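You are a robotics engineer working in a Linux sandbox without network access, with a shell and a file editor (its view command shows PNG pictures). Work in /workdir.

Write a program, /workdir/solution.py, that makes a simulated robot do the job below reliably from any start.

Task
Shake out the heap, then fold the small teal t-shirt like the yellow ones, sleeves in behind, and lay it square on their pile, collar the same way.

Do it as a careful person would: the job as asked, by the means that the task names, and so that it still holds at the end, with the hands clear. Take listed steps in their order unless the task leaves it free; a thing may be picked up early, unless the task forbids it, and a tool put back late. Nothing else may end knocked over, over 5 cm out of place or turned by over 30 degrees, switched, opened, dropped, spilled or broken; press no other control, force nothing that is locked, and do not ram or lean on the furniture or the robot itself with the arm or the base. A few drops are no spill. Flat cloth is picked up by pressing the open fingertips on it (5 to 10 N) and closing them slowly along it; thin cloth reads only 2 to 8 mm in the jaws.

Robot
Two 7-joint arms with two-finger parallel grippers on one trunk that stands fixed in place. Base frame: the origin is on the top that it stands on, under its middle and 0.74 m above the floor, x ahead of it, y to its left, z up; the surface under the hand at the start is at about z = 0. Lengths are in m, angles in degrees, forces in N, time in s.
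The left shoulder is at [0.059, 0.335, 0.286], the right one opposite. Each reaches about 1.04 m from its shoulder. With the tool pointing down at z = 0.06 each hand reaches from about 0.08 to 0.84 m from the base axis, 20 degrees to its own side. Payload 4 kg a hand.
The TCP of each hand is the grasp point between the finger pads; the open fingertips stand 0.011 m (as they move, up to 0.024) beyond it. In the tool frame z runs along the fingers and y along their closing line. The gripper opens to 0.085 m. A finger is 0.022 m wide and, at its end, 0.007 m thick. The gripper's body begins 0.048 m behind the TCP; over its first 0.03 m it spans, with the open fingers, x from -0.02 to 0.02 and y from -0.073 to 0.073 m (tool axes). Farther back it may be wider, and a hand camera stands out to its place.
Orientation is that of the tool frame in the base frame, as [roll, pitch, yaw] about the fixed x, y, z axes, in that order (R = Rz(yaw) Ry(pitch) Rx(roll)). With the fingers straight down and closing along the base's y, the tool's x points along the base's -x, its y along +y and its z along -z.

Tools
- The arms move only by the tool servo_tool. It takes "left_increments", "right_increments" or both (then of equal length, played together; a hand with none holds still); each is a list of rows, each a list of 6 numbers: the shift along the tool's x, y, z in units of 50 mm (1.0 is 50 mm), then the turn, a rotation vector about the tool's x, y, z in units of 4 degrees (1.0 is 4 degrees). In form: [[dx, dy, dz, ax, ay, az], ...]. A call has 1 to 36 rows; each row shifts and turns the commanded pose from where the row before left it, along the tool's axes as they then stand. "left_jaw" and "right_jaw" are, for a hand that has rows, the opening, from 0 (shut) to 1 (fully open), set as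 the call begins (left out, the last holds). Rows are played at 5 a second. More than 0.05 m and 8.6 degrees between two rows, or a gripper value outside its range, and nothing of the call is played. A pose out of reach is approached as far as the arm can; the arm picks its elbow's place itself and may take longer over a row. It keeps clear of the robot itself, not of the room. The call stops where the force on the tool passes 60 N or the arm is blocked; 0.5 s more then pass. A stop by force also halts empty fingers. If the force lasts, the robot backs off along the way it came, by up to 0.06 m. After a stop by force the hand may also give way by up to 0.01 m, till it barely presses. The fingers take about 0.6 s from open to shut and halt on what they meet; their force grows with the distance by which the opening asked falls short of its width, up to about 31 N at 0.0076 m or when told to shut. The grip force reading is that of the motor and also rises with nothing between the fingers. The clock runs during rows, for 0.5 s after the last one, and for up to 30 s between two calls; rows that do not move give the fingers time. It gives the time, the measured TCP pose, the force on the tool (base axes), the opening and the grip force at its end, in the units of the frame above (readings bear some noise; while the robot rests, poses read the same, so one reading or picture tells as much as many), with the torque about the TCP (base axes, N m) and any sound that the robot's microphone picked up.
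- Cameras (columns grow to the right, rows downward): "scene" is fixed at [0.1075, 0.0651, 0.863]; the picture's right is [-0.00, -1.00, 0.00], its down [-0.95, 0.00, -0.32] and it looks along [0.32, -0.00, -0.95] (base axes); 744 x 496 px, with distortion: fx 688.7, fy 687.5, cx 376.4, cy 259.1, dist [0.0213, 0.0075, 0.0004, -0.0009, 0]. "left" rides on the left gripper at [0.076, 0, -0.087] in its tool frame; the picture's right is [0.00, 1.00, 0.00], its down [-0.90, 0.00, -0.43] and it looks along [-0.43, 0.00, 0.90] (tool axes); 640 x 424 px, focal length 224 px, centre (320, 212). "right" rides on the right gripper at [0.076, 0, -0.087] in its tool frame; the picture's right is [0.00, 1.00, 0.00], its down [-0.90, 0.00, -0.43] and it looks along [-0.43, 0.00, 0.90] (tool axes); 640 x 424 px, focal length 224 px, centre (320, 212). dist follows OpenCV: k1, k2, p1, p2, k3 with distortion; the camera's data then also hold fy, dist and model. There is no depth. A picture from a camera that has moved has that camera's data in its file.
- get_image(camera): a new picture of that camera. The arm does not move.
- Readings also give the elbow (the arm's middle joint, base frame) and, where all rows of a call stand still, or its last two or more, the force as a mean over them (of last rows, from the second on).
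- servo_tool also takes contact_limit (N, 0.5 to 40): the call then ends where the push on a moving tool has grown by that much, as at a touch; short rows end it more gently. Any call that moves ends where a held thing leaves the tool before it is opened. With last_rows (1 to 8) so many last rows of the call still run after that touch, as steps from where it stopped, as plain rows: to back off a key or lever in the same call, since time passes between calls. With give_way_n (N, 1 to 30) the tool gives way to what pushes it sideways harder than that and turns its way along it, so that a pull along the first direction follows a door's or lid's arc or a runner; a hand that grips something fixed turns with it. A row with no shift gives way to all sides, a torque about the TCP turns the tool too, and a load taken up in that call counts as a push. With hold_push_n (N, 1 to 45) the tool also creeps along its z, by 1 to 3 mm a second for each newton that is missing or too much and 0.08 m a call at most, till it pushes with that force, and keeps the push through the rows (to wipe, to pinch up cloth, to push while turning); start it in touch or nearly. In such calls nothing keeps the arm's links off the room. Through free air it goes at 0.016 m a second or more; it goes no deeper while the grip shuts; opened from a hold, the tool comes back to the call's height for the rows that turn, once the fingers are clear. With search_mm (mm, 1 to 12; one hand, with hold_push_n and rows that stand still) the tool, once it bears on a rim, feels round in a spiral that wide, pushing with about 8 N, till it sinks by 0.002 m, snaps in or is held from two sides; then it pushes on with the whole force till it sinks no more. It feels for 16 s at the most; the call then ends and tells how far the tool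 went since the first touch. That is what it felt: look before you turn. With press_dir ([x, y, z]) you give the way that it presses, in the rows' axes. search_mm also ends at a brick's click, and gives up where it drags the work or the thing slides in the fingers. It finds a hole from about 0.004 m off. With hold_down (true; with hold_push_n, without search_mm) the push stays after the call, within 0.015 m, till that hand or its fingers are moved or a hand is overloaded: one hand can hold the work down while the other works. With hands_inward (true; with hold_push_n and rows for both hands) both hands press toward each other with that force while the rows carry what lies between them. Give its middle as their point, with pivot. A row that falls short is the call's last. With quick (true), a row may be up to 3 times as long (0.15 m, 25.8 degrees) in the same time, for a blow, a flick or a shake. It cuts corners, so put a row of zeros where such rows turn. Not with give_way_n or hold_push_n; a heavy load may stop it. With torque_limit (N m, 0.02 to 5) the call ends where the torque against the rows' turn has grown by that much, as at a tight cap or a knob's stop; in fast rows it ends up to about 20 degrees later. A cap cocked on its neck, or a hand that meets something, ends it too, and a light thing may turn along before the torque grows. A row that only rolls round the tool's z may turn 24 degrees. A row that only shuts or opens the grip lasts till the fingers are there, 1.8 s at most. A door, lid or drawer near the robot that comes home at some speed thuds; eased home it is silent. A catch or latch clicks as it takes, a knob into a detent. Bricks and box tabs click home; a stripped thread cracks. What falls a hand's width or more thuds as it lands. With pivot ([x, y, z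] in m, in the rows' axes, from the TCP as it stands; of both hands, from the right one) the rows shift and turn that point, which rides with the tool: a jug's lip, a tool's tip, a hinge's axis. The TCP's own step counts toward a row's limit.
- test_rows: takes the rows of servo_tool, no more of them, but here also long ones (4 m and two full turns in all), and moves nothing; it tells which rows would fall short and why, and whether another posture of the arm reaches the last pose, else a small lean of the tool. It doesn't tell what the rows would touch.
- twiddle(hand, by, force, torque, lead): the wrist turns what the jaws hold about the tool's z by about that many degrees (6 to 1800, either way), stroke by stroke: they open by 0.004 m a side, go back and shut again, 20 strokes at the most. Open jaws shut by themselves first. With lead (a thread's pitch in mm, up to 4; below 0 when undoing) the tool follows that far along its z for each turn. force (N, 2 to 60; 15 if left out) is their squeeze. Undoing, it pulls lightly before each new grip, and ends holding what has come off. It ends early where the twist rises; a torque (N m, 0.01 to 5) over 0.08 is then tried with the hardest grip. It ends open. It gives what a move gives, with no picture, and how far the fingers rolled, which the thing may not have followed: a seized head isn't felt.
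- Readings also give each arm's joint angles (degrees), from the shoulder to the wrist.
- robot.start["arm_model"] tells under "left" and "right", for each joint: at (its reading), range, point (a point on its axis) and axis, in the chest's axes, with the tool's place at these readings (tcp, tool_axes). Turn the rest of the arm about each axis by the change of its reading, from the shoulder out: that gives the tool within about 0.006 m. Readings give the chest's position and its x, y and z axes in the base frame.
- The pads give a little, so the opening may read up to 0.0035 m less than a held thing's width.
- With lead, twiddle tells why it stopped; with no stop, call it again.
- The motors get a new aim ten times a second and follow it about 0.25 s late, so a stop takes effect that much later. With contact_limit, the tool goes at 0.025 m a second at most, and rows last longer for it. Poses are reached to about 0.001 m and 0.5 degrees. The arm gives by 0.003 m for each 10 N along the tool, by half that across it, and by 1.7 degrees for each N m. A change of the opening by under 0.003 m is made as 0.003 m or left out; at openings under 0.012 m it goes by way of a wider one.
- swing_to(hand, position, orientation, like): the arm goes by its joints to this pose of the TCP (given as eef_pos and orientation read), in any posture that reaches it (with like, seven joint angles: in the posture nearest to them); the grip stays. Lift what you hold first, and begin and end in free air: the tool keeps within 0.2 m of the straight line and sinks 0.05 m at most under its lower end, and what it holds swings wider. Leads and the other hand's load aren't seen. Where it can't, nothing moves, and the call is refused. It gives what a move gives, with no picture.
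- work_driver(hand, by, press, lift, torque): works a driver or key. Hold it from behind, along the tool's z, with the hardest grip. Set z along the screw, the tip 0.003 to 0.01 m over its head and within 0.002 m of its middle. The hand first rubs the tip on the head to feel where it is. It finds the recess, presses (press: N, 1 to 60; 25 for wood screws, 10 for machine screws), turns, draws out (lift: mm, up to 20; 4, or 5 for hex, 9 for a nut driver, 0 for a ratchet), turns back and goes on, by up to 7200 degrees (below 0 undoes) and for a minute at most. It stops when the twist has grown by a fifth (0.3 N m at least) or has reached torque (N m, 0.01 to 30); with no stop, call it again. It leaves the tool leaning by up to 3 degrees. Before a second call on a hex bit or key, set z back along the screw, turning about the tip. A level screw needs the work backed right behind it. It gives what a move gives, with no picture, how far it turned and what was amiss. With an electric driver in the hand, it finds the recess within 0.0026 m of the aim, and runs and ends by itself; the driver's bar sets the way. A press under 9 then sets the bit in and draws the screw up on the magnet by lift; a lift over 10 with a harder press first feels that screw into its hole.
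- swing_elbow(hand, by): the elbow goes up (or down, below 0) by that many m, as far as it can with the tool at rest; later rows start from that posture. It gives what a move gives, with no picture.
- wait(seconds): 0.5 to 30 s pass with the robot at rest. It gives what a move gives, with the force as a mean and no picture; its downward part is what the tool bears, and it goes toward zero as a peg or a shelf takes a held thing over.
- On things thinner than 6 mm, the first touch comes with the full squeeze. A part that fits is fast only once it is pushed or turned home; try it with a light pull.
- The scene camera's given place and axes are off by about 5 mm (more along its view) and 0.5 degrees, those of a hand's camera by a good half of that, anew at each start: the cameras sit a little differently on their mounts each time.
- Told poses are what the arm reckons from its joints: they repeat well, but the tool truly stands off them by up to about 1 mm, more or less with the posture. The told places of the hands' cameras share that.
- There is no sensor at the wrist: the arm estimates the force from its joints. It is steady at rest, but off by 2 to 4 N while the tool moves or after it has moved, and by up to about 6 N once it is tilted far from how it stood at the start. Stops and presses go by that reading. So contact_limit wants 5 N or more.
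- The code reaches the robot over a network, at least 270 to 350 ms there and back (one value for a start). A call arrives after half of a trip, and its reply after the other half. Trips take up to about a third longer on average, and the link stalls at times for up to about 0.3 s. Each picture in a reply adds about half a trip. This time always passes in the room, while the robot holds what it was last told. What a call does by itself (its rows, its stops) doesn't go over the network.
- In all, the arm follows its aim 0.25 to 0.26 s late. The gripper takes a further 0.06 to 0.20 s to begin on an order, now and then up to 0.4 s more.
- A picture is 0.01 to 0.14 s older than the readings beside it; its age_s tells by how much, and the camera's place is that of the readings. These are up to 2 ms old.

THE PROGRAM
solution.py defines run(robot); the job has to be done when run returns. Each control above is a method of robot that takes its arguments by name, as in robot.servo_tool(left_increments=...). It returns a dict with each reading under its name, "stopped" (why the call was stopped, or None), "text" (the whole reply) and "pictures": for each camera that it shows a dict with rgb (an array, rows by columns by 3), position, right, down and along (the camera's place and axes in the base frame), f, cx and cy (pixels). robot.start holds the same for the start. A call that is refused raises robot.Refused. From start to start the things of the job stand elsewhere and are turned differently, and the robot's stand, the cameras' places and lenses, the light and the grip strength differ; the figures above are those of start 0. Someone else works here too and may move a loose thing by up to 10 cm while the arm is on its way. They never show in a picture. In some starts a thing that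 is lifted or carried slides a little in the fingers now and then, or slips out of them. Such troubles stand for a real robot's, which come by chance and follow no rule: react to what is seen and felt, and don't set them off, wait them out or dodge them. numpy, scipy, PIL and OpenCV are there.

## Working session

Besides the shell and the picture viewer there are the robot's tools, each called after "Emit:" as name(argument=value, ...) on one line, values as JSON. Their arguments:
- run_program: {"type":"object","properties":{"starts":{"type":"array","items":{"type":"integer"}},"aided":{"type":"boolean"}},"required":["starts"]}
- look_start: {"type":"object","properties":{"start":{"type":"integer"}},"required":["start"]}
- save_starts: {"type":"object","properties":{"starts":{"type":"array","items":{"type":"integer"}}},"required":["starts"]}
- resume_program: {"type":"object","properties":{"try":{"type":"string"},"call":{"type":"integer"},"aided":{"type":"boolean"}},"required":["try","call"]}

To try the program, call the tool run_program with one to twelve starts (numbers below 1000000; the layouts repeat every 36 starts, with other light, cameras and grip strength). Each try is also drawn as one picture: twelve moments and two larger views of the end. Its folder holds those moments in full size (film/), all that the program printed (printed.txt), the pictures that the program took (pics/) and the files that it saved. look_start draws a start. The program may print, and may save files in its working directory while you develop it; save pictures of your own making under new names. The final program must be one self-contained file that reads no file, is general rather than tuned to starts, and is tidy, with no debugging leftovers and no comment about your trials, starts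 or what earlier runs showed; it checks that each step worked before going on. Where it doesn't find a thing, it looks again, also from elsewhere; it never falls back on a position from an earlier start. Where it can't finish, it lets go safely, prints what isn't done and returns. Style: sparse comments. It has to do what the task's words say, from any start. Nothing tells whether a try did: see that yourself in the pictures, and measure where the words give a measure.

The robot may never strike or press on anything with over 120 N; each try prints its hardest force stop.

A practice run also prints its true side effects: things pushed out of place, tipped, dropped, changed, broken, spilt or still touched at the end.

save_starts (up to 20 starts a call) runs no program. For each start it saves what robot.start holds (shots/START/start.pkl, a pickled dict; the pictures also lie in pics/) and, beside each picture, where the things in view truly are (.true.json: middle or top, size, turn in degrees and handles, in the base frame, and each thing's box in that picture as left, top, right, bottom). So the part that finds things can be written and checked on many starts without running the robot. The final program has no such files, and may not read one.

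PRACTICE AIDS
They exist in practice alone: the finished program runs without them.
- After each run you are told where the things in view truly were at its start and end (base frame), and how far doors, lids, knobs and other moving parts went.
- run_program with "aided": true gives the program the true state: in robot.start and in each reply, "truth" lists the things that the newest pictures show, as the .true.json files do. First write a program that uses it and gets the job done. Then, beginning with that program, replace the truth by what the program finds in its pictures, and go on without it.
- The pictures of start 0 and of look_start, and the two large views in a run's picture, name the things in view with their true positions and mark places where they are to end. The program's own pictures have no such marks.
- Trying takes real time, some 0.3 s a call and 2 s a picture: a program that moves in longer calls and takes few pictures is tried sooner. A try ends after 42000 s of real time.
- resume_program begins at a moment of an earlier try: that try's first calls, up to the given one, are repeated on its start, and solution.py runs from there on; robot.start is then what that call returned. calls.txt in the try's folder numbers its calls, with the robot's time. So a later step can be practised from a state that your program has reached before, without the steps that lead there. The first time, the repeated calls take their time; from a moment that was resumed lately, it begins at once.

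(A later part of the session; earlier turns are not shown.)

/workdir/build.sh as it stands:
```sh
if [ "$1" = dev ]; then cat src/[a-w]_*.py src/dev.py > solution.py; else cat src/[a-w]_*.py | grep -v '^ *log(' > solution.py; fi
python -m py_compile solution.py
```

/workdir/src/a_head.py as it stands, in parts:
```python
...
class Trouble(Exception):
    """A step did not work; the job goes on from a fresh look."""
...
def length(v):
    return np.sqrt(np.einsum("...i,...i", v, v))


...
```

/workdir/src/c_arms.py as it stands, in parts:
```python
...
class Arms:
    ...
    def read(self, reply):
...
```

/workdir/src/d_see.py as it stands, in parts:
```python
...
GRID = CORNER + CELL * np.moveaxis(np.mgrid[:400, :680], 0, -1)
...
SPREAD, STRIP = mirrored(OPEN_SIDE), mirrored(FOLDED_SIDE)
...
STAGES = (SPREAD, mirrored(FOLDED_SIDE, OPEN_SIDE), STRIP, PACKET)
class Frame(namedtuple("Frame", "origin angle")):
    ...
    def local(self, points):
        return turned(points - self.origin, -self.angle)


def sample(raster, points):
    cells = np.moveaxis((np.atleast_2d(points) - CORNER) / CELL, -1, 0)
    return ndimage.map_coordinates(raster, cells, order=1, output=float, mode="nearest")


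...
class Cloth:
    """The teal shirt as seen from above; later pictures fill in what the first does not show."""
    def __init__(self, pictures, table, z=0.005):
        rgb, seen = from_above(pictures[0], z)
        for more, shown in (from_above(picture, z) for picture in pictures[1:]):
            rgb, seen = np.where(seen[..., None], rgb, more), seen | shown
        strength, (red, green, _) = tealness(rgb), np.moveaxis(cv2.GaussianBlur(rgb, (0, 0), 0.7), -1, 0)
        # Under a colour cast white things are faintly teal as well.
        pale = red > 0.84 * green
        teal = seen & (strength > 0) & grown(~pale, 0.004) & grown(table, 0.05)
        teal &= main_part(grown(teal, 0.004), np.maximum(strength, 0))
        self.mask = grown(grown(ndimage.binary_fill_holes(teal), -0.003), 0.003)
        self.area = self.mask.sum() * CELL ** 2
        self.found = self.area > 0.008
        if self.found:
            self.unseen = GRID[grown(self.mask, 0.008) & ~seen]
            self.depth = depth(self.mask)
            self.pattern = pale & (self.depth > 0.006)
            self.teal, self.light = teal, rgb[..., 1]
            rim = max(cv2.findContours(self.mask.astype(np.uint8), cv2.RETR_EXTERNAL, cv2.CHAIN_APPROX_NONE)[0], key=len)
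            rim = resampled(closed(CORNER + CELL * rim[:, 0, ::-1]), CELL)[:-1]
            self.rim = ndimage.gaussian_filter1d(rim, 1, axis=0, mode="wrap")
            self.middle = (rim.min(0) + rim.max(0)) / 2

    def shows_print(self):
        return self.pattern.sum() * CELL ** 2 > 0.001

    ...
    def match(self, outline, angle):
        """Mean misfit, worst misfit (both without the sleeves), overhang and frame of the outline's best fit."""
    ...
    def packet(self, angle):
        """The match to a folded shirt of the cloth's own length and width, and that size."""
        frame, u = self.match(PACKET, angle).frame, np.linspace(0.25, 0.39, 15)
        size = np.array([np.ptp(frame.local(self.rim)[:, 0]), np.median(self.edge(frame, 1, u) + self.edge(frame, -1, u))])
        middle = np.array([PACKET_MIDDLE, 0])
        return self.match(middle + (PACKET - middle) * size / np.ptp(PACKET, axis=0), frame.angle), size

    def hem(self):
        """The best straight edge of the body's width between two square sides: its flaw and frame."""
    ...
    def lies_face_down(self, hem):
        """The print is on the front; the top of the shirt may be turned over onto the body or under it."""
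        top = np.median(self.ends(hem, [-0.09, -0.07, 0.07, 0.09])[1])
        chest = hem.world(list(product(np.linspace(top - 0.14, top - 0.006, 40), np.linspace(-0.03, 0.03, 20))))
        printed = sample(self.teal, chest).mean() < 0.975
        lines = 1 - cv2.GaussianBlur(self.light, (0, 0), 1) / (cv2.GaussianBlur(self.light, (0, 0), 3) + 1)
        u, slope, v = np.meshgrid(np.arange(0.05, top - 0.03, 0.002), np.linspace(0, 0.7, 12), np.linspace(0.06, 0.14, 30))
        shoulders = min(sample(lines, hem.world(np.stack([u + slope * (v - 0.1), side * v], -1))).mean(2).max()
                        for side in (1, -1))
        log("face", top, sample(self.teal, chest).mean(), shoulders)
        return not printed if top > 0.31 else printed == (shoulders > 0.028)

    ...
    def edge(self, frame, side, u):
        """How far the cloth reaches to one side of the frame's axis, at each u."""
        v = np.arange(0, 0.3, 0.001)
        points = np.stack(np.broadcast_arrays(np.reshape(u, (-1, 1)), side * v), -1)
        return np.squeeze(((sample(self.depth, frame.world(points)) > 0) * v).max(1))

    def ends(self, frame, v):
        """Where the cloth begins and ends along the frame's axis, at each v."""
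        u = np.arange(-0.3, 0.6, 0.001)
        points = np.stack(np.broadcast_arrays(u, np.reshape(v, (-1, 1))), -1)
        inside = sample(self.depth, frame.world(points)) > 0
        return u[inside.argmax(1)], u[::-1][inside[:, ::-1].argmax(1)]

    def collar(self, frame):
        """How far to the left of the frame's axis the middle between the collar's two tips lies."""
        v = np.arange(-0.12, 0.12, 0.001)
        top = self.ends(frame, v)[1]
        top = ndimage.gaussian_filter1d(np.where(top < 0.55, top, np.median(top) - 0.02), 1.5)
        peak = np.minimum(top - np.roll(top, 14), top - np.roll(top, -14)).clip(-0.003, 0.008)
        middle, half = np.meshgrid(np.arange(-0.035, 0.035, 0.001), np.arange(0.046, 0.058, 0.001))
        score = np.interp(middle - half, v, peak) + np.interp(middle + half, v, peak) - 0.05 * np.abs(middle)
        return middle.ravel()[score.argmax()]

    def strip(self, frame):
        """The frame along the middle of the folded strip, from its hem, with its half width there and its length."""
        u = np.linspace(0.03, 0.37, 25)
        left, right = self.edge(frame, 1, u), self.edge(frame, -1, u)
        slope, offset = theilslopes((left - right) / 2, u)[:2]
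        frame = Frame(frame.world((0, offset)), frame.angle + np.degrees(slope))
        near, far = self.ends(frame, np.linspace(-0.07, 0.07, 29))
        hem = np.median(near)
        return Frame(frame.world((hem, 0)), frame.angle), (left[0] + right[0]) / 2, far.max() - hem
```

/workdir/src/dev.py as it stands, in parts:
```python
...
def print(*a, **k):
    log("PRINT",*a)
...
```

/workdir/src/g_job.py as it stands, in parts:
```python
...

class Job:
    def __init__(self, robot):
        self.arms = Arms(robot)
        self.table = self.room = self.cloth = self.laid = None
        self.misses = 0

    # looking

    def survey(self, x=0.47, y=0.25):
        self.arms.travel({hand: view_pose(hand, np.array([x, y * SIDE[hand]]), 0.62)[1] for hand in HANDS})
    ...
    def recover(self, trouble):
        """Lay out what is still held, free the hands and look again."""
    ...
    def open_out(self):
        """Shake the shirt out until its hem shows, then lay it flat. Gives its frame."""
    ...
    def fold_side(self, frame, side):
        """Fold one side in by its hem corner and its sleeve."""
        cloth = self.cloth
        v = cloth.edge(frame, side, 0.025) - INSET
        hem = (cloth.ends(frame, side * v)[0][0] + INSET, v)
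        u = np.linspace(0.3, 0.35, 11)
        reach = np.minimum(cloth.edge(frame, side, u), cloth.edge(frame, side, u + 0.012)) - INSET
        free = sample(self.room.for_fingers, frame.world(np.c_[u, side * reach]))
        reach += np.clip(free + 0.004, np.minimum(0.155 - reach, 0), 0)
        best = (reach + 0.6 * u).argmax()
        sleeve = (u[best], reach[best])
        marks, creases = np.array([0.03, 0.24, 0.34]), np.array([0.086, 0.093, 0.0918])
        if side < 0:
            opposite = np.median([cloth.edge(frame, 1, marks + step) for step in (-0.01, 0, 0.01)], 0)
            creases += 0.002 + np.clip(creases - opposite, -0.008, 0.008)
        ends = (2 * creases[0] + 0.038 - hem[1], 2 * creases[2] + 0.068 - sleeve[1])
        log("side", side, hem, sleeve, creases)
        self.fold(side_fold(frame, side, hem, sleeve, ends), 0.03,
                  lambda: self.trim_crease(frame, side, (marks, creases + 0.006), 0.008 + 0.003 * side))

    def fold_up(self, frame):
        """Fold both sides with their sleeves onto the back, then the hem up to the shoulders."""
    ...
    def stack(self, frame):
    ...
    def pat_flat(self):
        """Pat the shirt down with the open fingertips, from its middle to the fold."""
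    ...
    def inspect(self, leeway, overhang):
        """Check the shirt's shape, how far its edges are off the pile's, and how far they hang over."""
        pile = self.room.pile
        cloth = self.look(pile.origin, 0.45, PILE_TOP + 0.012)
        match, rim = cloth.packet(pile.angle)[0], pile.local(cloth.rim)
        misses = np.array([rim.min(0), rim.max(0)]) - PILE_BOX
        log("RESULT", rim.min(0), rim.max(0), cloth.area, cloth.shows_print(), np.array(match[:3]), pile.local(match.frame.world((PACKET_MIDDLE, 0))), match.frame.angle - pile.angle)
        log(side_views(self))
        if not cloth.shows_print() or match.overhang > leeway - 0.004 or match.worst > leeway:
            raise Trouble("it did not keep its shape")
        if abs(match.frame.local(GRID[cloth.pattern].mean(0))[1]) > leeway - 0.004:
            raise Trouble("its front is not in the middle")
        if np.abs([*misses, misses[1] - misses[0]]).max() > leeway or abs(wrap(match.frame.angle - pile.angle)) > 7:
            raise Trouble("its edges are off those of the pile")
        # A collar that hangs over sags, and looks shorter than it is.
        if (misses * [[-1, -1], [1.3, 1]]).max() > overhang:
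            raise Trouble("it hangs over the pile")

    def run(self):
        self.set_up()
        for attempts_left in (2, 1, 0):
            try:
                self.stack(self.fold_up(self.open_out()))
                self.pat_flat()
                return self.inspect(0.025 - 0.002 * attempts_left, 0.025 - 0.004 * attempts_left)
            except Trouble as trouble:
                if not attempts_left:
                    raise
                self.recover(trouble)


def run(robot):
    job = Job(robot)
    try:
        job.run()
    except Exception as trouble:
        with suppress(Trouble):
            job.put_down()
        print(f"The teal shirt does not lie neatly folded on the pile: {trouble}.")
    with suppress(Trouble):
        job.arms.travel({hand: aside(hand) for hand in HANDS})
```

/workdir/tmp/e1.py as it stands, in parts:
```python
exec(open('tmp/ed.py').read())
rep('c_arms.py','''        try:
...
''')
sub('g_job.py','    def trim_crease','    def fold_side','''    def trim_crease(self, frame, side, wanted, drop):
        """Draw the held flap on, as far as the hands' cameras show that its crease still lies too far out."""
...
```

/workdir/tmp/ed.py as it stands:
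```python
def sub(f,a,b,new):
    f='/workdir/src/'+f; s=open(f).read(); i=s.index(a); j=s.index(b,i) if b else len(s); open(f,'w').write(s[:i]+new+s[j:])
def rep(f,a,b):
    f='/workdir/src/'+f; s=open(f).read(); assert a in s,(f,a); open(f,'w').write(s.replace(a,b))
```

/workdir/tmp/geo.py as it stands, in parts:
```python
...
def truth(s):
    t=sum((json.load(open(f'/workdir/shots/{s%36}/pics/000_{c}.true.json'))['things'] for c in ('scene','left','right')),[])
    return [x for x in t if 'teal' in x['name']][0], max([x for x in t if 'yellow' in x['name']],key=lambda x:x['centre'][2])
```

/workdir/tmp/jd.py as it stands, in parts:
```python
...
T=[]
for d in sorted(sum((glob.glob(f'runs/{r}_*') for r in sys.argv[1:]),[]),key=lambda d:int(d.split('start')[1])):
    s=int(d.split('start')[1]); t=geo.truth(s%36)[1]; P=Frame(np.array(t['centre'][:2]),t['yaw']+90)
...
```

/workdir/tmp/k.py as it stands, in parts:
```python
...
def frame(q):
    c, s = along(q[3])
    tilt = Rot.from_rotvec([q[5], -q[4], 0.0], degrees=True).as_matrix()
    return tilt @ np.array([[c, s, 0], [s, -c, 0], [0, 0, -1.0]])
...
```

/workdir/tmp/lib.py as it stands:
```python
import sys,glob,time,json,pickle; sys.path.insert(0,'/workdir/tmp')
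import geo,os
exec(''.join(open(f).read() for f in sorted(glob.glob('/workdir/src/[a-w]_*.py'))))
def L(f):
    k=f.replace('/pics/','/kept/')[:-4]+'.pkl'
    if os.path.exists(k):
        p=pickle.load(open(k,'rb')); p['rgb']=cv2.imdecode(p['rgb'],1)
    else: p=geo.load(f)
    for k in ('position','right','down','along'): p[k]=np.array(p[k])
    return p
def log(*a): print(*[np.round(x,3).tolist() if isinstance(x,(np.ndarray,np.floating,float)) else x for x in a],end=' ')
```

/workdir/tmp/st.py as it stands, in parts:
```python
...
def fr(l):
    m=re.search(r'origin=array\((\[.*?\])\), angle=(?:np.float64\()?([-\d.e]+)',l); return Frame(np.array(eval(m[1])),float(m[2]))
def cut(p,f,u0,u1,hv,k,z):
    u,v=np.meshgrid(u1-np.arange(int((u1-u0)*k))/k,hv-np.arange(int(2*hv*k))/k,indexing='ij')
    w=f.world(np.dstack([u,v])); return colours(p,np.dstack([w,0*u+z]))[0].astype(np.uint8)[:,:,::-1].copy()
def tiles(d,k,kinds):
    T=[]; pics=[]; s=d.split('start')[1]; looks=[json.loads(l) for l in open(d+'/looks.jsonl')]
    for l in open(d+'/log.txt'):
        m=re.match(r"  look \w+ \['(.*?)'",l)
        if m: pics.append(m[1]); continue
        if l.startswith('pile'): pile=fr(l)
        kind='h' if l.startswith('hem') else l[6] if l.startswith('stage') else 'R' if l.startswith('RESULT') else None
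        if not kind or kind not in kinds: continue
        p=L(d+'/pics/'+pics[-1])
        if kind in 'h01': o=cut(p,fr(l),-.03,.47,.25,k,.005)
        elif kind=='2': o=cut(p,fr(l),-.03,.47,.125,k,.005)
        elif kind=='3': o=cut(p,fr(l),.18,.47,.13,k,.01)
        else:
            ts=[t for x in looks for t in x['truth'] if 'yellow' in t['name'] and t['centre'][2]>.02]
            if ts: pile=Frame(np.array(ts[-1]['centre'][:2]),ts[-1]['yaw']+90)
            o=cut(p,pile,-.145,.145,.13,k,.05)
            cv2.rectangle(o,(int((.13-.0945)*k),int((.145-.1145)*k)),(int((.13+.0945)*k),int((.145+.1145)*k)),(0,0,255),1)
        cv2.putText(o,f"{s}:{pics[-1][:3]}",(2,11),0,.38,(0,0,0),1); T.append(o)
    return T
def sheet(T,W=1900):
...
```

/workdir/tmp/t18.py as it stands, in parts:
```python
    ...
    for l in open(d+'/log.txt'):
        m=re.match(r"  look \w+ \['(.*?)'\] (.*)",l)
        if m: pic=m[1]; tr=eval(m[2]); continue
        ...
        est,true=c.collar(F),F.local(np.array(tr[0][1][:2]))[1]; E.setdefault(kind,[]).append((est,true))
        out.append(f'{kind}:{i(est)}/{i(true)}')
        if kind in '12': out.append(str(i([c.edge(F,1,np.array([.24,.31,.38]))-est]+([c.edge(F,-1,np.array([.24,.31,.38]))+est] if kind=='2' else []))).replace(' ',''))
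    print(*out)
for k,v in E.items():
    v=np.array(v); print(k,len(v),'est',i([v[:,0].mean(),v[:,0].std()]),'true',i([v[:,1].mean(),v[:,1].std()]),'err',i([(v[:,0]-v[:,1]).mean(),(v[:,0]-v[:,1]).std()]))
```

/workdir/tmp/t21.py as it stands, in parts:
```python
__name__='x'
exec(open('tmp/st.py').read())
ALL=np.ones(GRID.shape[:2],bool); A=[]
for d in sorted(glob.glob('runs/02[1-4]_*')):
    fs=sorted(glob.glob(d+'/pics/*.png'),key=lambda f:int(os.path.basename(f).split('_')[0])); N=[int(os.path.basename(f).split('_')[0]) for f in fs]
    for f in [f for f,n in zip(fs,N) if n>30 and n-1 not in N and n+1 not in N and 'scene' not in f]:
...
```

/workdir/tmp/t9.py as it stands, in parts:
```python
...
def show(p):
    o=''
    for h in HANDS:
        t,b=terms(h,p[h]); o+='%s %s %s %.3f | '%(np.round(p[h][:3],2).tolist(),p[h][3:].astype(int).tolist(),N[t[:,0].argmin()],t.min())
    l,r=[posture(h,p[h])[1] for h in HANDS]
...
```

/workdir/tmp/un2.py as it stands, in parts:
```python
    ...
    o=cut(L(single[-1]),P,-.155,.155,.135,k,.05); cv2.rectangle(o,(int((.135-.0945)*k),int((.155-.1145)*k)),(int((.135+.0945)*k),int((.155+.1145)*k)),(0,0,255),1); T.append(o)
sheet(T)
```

```bash
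cd /workdir && python - <<'E'
exec(open('tmp/ed.py').read())
rep('d_see.py','self.teal, self.light = teal, rgb[..., 1]','self.pale, self.light = pale, rgb[..., 1]')
rep('d_see.py','top - 0.006, 40)','top - 0.008, 40)')
rep('d_see.py','printed = sample(self.teal, chest).mean() < 0.975','printed = sample(self.pale, chest).mean() > 0.013')
sub('d_see.py','    def collar(self, frame):','    def strip(','''    def collar(self, frame):
        """How far to the left of the frame's axis the middle between the collar's two tips lies."""
        v = np.arange(-0.12, 0.12, 0.001)
        top = self.ends(frame, v)[1]
        top = ndimage.gaussian_filter1d(np.where(top < 0.55, top, np.median(top) - 0.02), 1.5)
        rise, fall = (np.minimum(top - np.roll(top, shift), 0.01) for shift in (14, -14))
        middle, half = np.meshgrid(np.arange(-0.035, 0.035, 0.001), np.arange(0.046, 0.058, 0.001))
        score = sum(np.interp(middle + side * half, v, rise + fall) for side in (1, -1)) - 0.1 * np.abs(middle)
        return middle.ravel()[score.argmax()]

''')
E
grep -n "\.teal" src/*.py; python tmp/t18.py | sed 's/\[\[[^ ]*\]\]//g'
```

```text
src/d_see.py:281:        log("face", top, sample(self.teal, chest).mean(), shoulders)
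021_start100 0:-3/1 1:0/5  2:-5/0  3:14/-1 R:12/15
021_start101 0:2/-5 0:26/-6 1:11/-6  2:-6/-15  3:-17/-17 R:15/19
021_start102 0:-12/-2 1:-4/-4  2:-9/-8  3:18/-2 R:14/16
021_start103 0:-2/-4 1:-1/-1  2:-8/-7  3:-6/-7 R:7/7
021_start104 0:7/3 0:0/-2 1:19/8  2:14/2  3:8/4 R:-15/-11
021_start105 0:-10/-1 1:6/1  2:-9/-9  3:3/-2 R:8/10
021_start106 0:2/3 1:-2/-4  2:-6/-6  3:-16/-17 R:15/11
021_start107 0:1/8 1:15/19  2:10/16  3:13/18 R:-15/-14
021_start123 0:-7/-2 1:1/-1  2:-3/-3  3:-3/6 R:0/4 0:-4/-9 1:-1/-5  2:-5/-10  3:-9/-9 R:2/5
021_start97 0:4/3 1:7/8  2:-2/-1  3:-3/-1 R:-2/4
021_start98 0:-4/-9 1:-3/-7  2:-6/-9  3:-9/-12 R:-5/-4
021_start99 0:-12/-6 1:-5/-6  2:-7/-9  3:-13/-14 R:15/13
022_start109 0:-8/10 1:-13/6  2:-14/6  3:-16/1 R:-3/-12 R:-2/-12
022_start110 0:-3/-6 1:-16/-17  2:-22/-26  3:-17/-17 R:14/13 R:6/10
022_start111 0:-4/-6 1:-10/-12  2:-13/-15  3:-13/-14 R:1/0 R:2/1
022_start113 0:-5/-5 1:-3/-6  2:-9/-10  3:-5/-8 2:-3/-6  3:-8/-8 R:9/10 R:8/9
022_start115 0:3/-6 1:-1/-10  2:1/-13  3:-1/-3 R:-7/-8 R:-9/-9
022_start119 0:6/2 1:16/1  2:-2/-8  3:0/-4 R:5/3 R:3/2
022_start120 0:-1/1 0:-1/-4 1:-3/-7  2:-6/-8  3:-9/-10 R:9/12 R:12/17
022_start127 0:-4/-3 1:-4/-3  2:-18/-12  3:-13/-8 R:8/13 R:8/11
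022_start135 0:1/4 1:5/8  2:9/11  3:8/11 R:-9/-12 R:-12/-15
022_start138 0:-4/1 0:1/3 1:11/17  2:-16/15  3:9/10 R:-7/-13 R:-6/-12
022_start139 0:-8/0 1:1/8  2:3/4  3:4/8 R:-4/-5 0:-1/-2 1:0/3  2:2/4  3:2/6 R:-1/2 R:-1/1
022_start140 0:2/-1 1:-4/3  2:5/2  3:24/-4 R:-6/-3 R:19/-7
0 30 est [-1, 7] true [-1, 5] err [0, 8]
1 26 est [1, 8] true [0, 8] err [1, 7]
2 27 est [-5, 8] true [-4, 9] err [0, 9]
3 27 est [-2, 11] true [-4, 9] err [1, 8]
R 38 est [2, 9] true [2, 10] err [0, 5]
```

```bash
cd /workdir && python - <<'E'
exec(open('tmp/ed.py').read())
rep('d_see.py','log("face", top, sample(self.teal','log("face", top, sample(self.pale')
sub('d_see.py','    def collar(self, frame):','    def strip(','''    def collar(self, frame):
        """How far to the left of the frame's axis the middle between the collar's two tips lies."""
        v = np.arange(-0.12, 0.12, 0.001)
        top = self.ends(frame, v)[1]
        top = ndimage.gaussian_filter1d(np.where(top < 0.55, top, np.median(top) - 0.02), 1.5)
        middle, half = np.meshgrid(np.arange(-0.035, 0.035, 0.001), np.arange(0.046, 0.057, 0.001))
        slope = (np.interp(middle + half, v, top) - np.interp(middle - half, v, top)) / (2 * half)
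        flanks = [[np.interp(tip, v, top) + slope.clip(-0.12, 0.12) * step - np.interp(tip + step, v, top)
                   for step in (0.013, -0.013)] for tip in (middle + half, middle - half)]
        return middle.ravel()[(np.min(flanks, 1).clip(-0.003, 0.006).sum(0) - 0.05 * np.abs(middle)).argmax()]

''')
s=open('tmp/t18.py').read()
s=s.replace("        out.append(f'{kind}","""        if abs(est-true)>.007:
            o=cut(L(d+'/pics/'+pic),F,.35,.46,.12,1300,{'R':.054,'3':.01}.get(kind,.005))
            for v,col in ((est-.051,(0,0,255)),(est+.051,(0,0,255)),(true,(255,0,0))): o[::3,int((.12-v)*1300)]=col
            cv2.putText(o,d[14:]+':'+kind,(2,13),0,.45,(0,0,0),1); T.append(o)
        out.append(f'{kind}""").replace("E={}","E={}; T=[]").replace("    print(*out)\n","")+"sheet(T)\n"
open('tmp/t18b.py','w').write(s)
E
python tmp/t18b.py
```

```text
0 30 est [-2, 7] true [-1, 5] err [-1, 8]
1 26 est [1, 8] true [0, 8] err [1, 6]
2 27 est [-3, 8] true [-4, 9] err [2, 5]
3 27 est [-3, 8] true [-4, 9] err [0, 4]
R 38 est [1, 10] true [2, 10] err [-1, 10]
```

View /workdir/tmp/a.jpg

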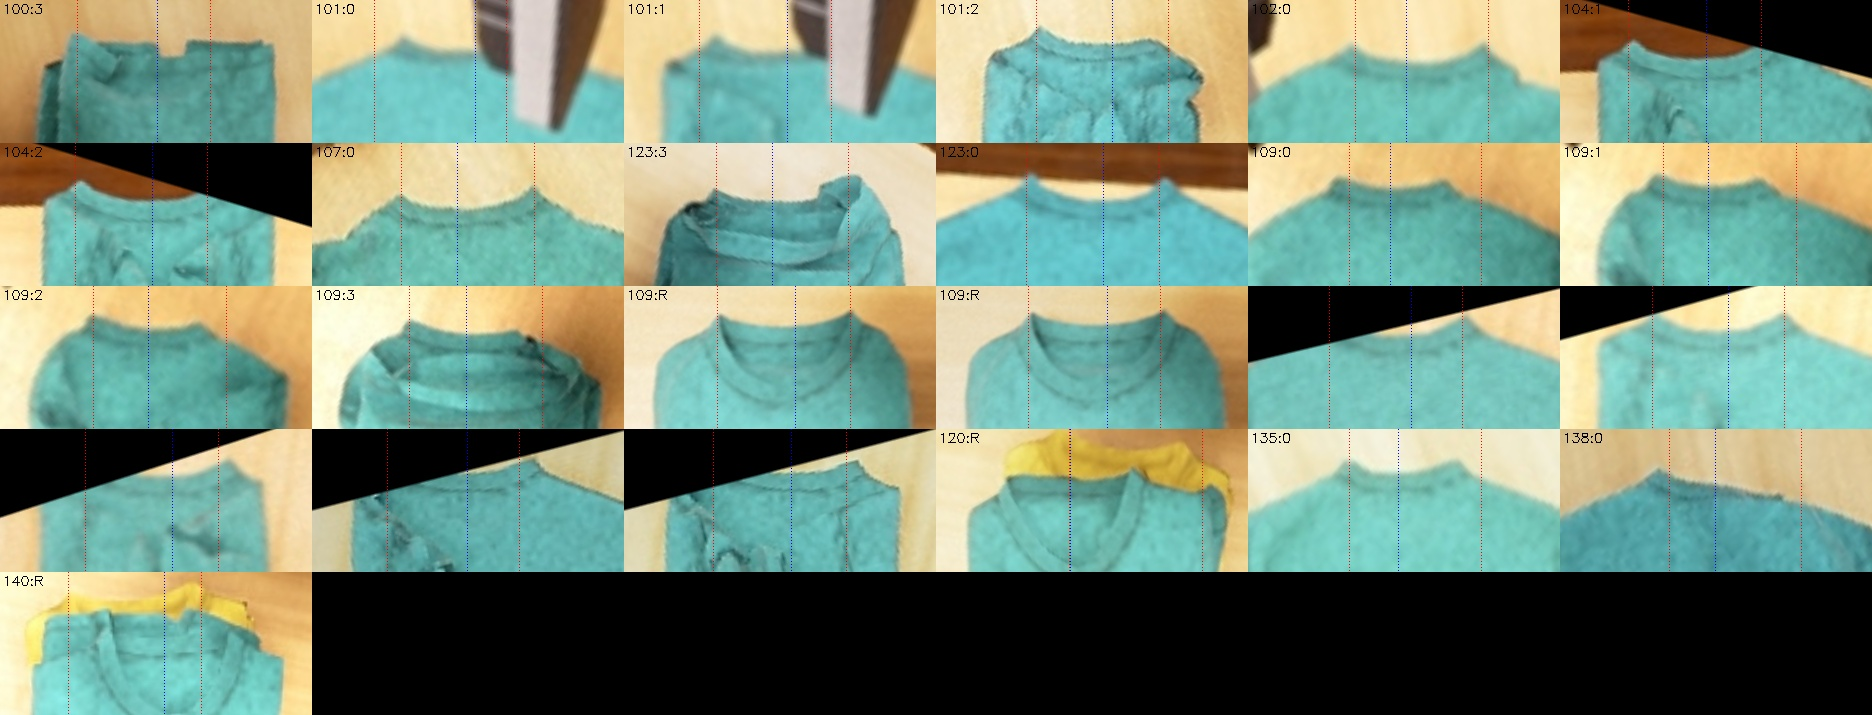

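```bash
cd /workdir && python - <<'E'
exec(open('tmp/ed.py').read())
sub('d_see.py','    def collar(self, frame):','    def strip(','''    def collar(self, frame):
        """How far to the left of the frame's axis the collar lies; 0 unless both of its tips show."""
        v = np.arange(-0.12, 0.12, 0.001)
        top = self.ends(frame, v)[1]
        top = ndimage.gaussian_filter1d(np.where(top < 0.55, top, np.median(top) - 0.02), 1.5)
        middle, half = np.meshgrid(np.arange(-0.04, 0.04, 0.001), np.arange(0.04, 0.058, 0.001))
        slope = (np.interp(middle + half, v, top) - np.interp(middle - half, v, top)) / (2 * half)
        tips = np.min([[np.interp(tip, v, top) + slope.clip(-0.12, 0.12) * step - np.interp(tip + step, v, top)
                        for step in (0.013, -0.013)] for tip in (middle + half, middle - half)], 1).reshape(2, -1)
        best = np.minimum(tips, 0.006).sum(0).argmax()
        return middle.ravel()[best] * (tips[:, best].min() > 0.001)

''')
E
cat > tmp/t22.py <<'E'
__name__='x'
exec(open('tmp/st.py').read())
i=lambda x:np.round(np.array(x)*1e3).astype(int).tolist()
ALL=np.ones(GRID.shape[:2],bool); D=[]
for d in sorted(sum((glob.glob(f'runs/{r}_*') for r in sys.argv[1:]),[])):
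    s=int(d.split('start')[1]); t=geo.truth(s%36)[1]; P=Frame(np.array(t['centre'][:2]),t['yaw']+90)
    fs=sorted(glob.glob(d+'/pics/*.png'),key=lambda f:int(os.path.basename(f).split('_')[0])); N=[int(os.path.basename(f).split('_')[0]) for f in fs]
    single=[(n,f) for f,n in zip(fs,N) if n>30 and n-1 not in N and n+1 not in N and 'scene' not in f]
    groups=[]
    for n,f in single:
        if groups and n-groups[-1][-1][0]<=2: groups[-1].append((n,f))
        else: groups.append([(n,f)])
    st=None
    for g in groups:
        ps=[L(f) for _,f in g]; c=Cloth(ps,ALL)
        if not c.found: continue
        if c.area>.112:
            m=c.match(SPREAD,c.hem()[1].angle)
            if m.mean<.006 and not c.shows_print(): st=0; F=m.frame; e=c.collar(F); row=[e,c.edge(F,1,.24)-e*.6,c.edge(F,-1,.24)+e*.6]; continue
        if st is None: continue
        st+=1
        if st==4:
            c=Cloth(ps[:1],ALL,.054)
            if length(c.middle-P.origin)>.06: st=3; continue
            m,size=c.packet(P.angle); row+=[c.collar(m.frame),m.frame.local(GRID[c.pattern].mean(0))[1],size[1]]; print(d[5:],i(row)); D.append(row); st=None; continue
        m=c.match(STAGES[st],F.angle); F=m.frame
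        if m.mean>.008: st=None; continue
        e=c.collar(F); row.append(e)
        if st<3: row.append(c.edge(F,1,np.array([.31,.35,.38])).mean()-e)
        if st==2: row.append(c.edge(F,-1,np.array([.31,.35,.38])).mean()+e)
D=np.array(D); print('c0 L0 R0 c1 L1 c2 L2 R2 c3 cR print width'); print(i(D.mean(0)),i(D.std(0))); print(np.corrcoef(D.T).round(1))
E
python tmp/t22.py 021 022 023 024
```

```text
021_start100 [0, 160, 160, 1, 88, -4, 92, 84, 0, 11, 1, 176]
021_start104 [3, 147, 161, 11, 78, 8, 78, 96, 7, -16, -3, 176]
021_start106 [5, 159, 163, -3, 91, -5, 92, 70, -17, 11, 13, 172]
021_start123 [-1, 156, 159, 2, 88, -1, 93, 91, -2, -1, -1, 195]
021_start123 [-4, 159, 158, -1, 90, -4, 91, 80, -7, 2, 1, 169]
021_start98 [-6, 164, 156, -4, 93, -7, 95, 80, -7, -5, -3, 177]
021_start99 [-5, 163, 161, -5, 95, -6, 95, 73, -18, 15, 9, 166]
022_start109 [10, 146, 161, 0, 88, 8, 85, 105, 6, -3, 1, 190]
022_start110 [-4, 162, 160, -16, 105, -22, 107, 62, -10, 14, 12, 167]
022_start111 [-4, 159, 160, -10, 100, -14, 103, 75, -10, 1, 4, 179]
022_start120 [2, 158, 159, -4, 94, -6, 96, 85, -9, 9, 5, 180]
022_start127 [0, 159, 158, -3, 91, -13, 97, 73, 0, 9, 9, 172]
022_start135 [-1, 158, 156, 6, 79, 11, 82, 102, 11, -9, -5, 193]
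022_start139 [-2, 159, 156, 6, 83, 3, 86, 92, 5, -2, -4, 184]
022_start139 [-4, 156, 155, 0, 88, 2, 89, 97, 1, -4, -4, 179]
022_start140 [2, 157, 162, 3, 86, 3, 89, 94, 0, -7, -5, 174]
023_start1020 [2, 157, 160, -4, 92, -2, 95, 92, -1, 0, 3, 193]
023_start1023 [1, 154, 154, 6, 82, 8, 81, 111, 2, -12, -4, 204]
023_start1023 [-9, 160, 155, -2, 91, -7, 94, 81, -8, 3, 0, 179]
023_start1026 [-5, 165, 160, -15, 105, -15, 108, 77, -4, 11, 6, 184]
023_start1029 [4, 151, 160, 9, 78, 12, 79, 110, 11, -9, -4, 191]
023_start1038 [-1, 167, 160, -4, 93, 0, 95, 95, 1, 7, -3, 193]
023_start1041 [0, 154, 159, 0, 84, 0, 90, 90, -2, -5, 2, 181]
024_start1009 [-3, 156, 147, -4, 94, -6, 95, 84, 0, 1, 1, 179]
024_start1012 [-2, 148, 157, -1, 90, -20, 101, 68, -3, 3, 15, 179]
024_start1015 [-20, 162, 142, -20, 108, -10, 109, 82, -5, 13, 6, 190]
024_start1018 [0, 154, 159, -13, 103, -17, 104, 71, -15, 13, 7, 183]
024_start1024 [-3, 160, 153, -1, 91, 2, 91, 95, 2, 1, -6, 194]
024_start1027 [4, 155, 160, 17, 72, 18, 72, 111, 18, -13, -10, 182]
024_start1030 [0, 156, 151, 6, 79, 17, 75, 113, 0, -17, -4, 199]
024_start1030 [-14, 144, 147, -6, 92, 2, 95, 95, 8, -7, 13, 187]
024_start1033 [-5, 163, 157, -7, 97, -15, 101, 73, -6, 11, 5, 179]
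024_start1036 [-8, 163, 153, -13, 103, -5, 104, 88, -10, 8, -1, 197]
024_start1039 [-1, 160, 160, 7, 82, 7, 85, 99, 7, -19, -11, 188]
c0 L0 R0 c1 L1 c2 L2 R2 c3 cR print width
[-2, 157, 157, -2, 90, -2, 92, 88, -2, 0, 1, 183] [5, 5, 5, 8, 8, 10, 9, 13, 8, 10, 6, 9]
[[ 1.  -0.3  0.7  0.6 -0.6  0.4 -0.6  0.3  0.3 -0.3 -0.3  0. ]
 [-0.3  1.   0.1 -0.4  0.5 -0.4  0.4 -0.4 -0.5  0.5 -0.1 -0.2]
 [ 0.7  0.1  1.   0.3 -0.2  0.  -0.2 -0.1 -0.1  0.  -0.1 -0.3]
 [ 0.6 -0.4  0.3  1.  -1.   0.8 -0.9  0.7  0.7 -0.8 -0.6  0.2]
 [-0.6  0.5 -0.2 -1.   1.  -0.8  1.  -0.7 -0.7  0.8  0.6 -0.2]
 [ 0.4 -0.4  0.   0.8 -0.8  1.  -0.9  0.9  0.7 -0.8 -0.7  0.5]
 [-0.6  0.4 -0.2 -0.9  1.  -0.9  1.  -0.8 -0.7  0.8  0.7 -0.3]
 [ 0.3 -0.4 -0.1  0.7 -0.7  0.9 -0.8  1.   0.8 -0.8 -0.8  0.7]
 [ 0.3 -0.5 -0.1  0.7 -0.7  0.7 -0.7  0.8  1.  -0.7 -0.6  0.4]
 [-0.3  0.5  0.  -0.8  0.8 -0.8  0.8 -0.8 -0.7  1.   0.7 -0.4]
 [-0.3 -0.1 -0.1 -0.6  0.6 -0.7  0.7 -0.8 -0.6  0.7  1.  -0.4]
 [ 0.  -0.2 -0.3  0.2 -0.2  0.5 -0.3  0.7  0.4 -0.4 -0.4  1. ]]
```

```bash
cd /workdir && cat > tmp/t23.py <<'E'
__name__='x'
exec(open('tmp/st.py').read())
T=[]
for d in sorted(glob.glob('runs/022_*')):
    done=set()
    for l in open(d+'/log.txt'):
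        m=re.match(r"  look \w+ \['(.*?)'\] (.*)",l)
        if m: pic=m[1]; continue
        if l.startswith(('hem','stage')): F=fr(l)
        if l.startswith('crease'):
            w=l.split(); u=float(w[4][1:-1])
            if u>.2 and w[1] not in done:
                done.add(w[1]); o=cut(L(d+'/pics/'+pic),F,.25,.47,.15,1000,.004)
                for v in (.047,-.047): o[::3,int((.15-v)*1000)]=(0,0,255)
                cv2.putText(o,d[14:]+':'+w[1],(2,13),0,.45,(255,255,255),1); T.append(o)
sheet(T)
E
python tmp/t23.py
```

```text
(no output)
```

View /workdir/tmp/a.jpg

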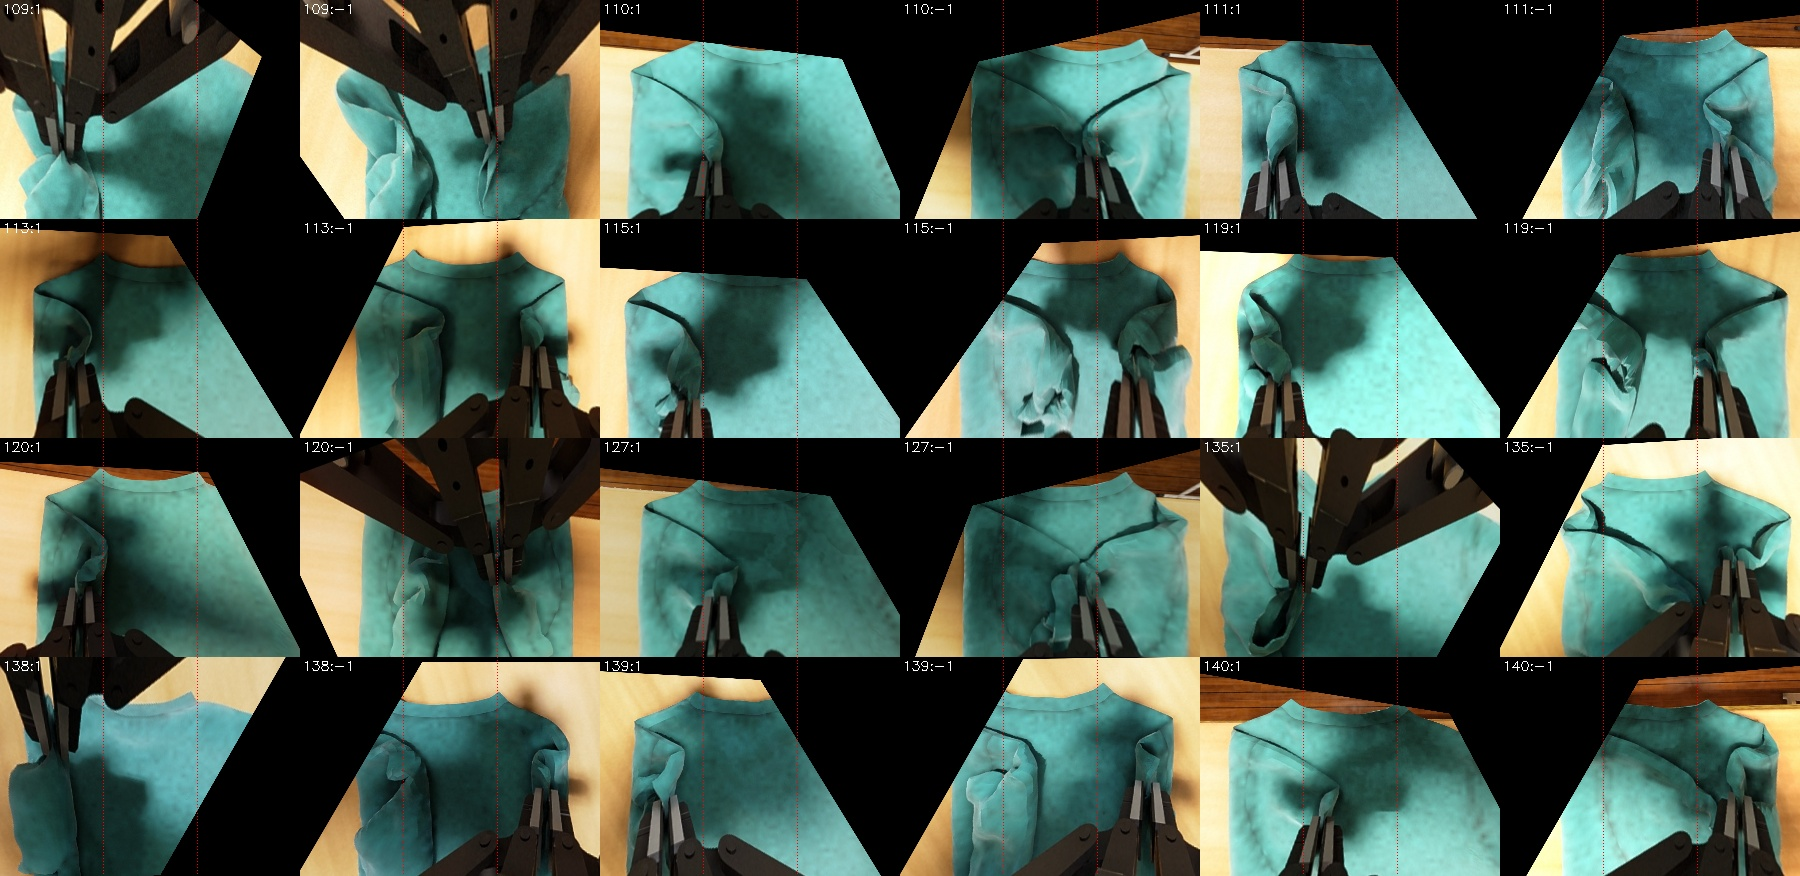

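```bash
cd /workdir && python - <<'E'
exec(open('tmp/ed.py').read())
rep('g_job.py','np.array([0.086, 0.093, 0.0918])','np.array([0.0855, 0.092, 0.091])')
rep('g_job.py','''        ends = (2 * creases[0]''','''        creases += 0.7 * side * cloth.collar(frame) * marks / 0.4
        ends = (2 * creases[0]''')
rep('g_job.py','''        if abs(match.frame.local(GRID[cloth.pattern].mean(0))[1]) > leeway - 0.004:
            raise Trouble("its front is not in the middle")''','''        if max(abs(match.frame.local(GRID[cloth.pattern].mean(0))[1]), abs(cloth.collar(match.frame))) > leeway - 0.002:
            raise Trouble("its collar is not in the middle")''')
sub('g_job.py','        for attempts_left in (2, 1, 0):','\n\ndef run(robot)','''        for limits in LIMITS:
            try:
                self.stack(self.fold_up(self.open_out()))
                self.pat_flat()
                return self.inspect(*limits)
            except Trouble as trouble:
                if limits == LIMITS[-1]:
                    raise
                self.recover(trouble)
''')
rep('g_job.py','''class Job:
''','''# Leeway and overhang that pass at each attempt: a doubtful result is done again while attempts are left.
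LIMITS = ((0.021, 0.017), (0.022, 0.019), (0.023, 0.021), (0.025, 0.025))


class Job:
''')
rep('g_job.py','match.overhang > leeway - 0.004 or','match.overhang > 0.015 or')
E
sh build.sh; python tmp/un2.py 024 800 1021; cp tmp/a.jpg tmp/b.jpg; ls runs/024_start1021/pics/*.png | tail -8; python - <<'E'
import cv2,glob,numpy as np
T=[]
for s in (1021,1033,1030):
    fs=sorted(glob.glob(f'/workdir/runs/024_start{s}/pics/*.png'))[-4:-1]
    T.append(np.hstack([cv2.resize(cv2.imread(f),(600,400)) for f in fs]))
b=cv2.imread('/workdir/tmp/b.jpg'); b=cv2.resize(b,(1800,b.shape[0]*1800//b.shape[1]))
cv2.imwrite('/workdir/tmp/a.jpg',np.vstack([b]+T))
E
```

```text
runs/024_start1021/pics/174_right.png
runs/024_start1021/pics/176_left.png
runs/024_start1021/pics/180_left.png
runs/024_start1021/pics/181_right.png
runs/024_start1021/pics/189_left.png
runs/024_start1021/pics/190_right.png
runs/024_start1021/pics/191_scene.png
runs/024_start1021/pics/206_left.png
```

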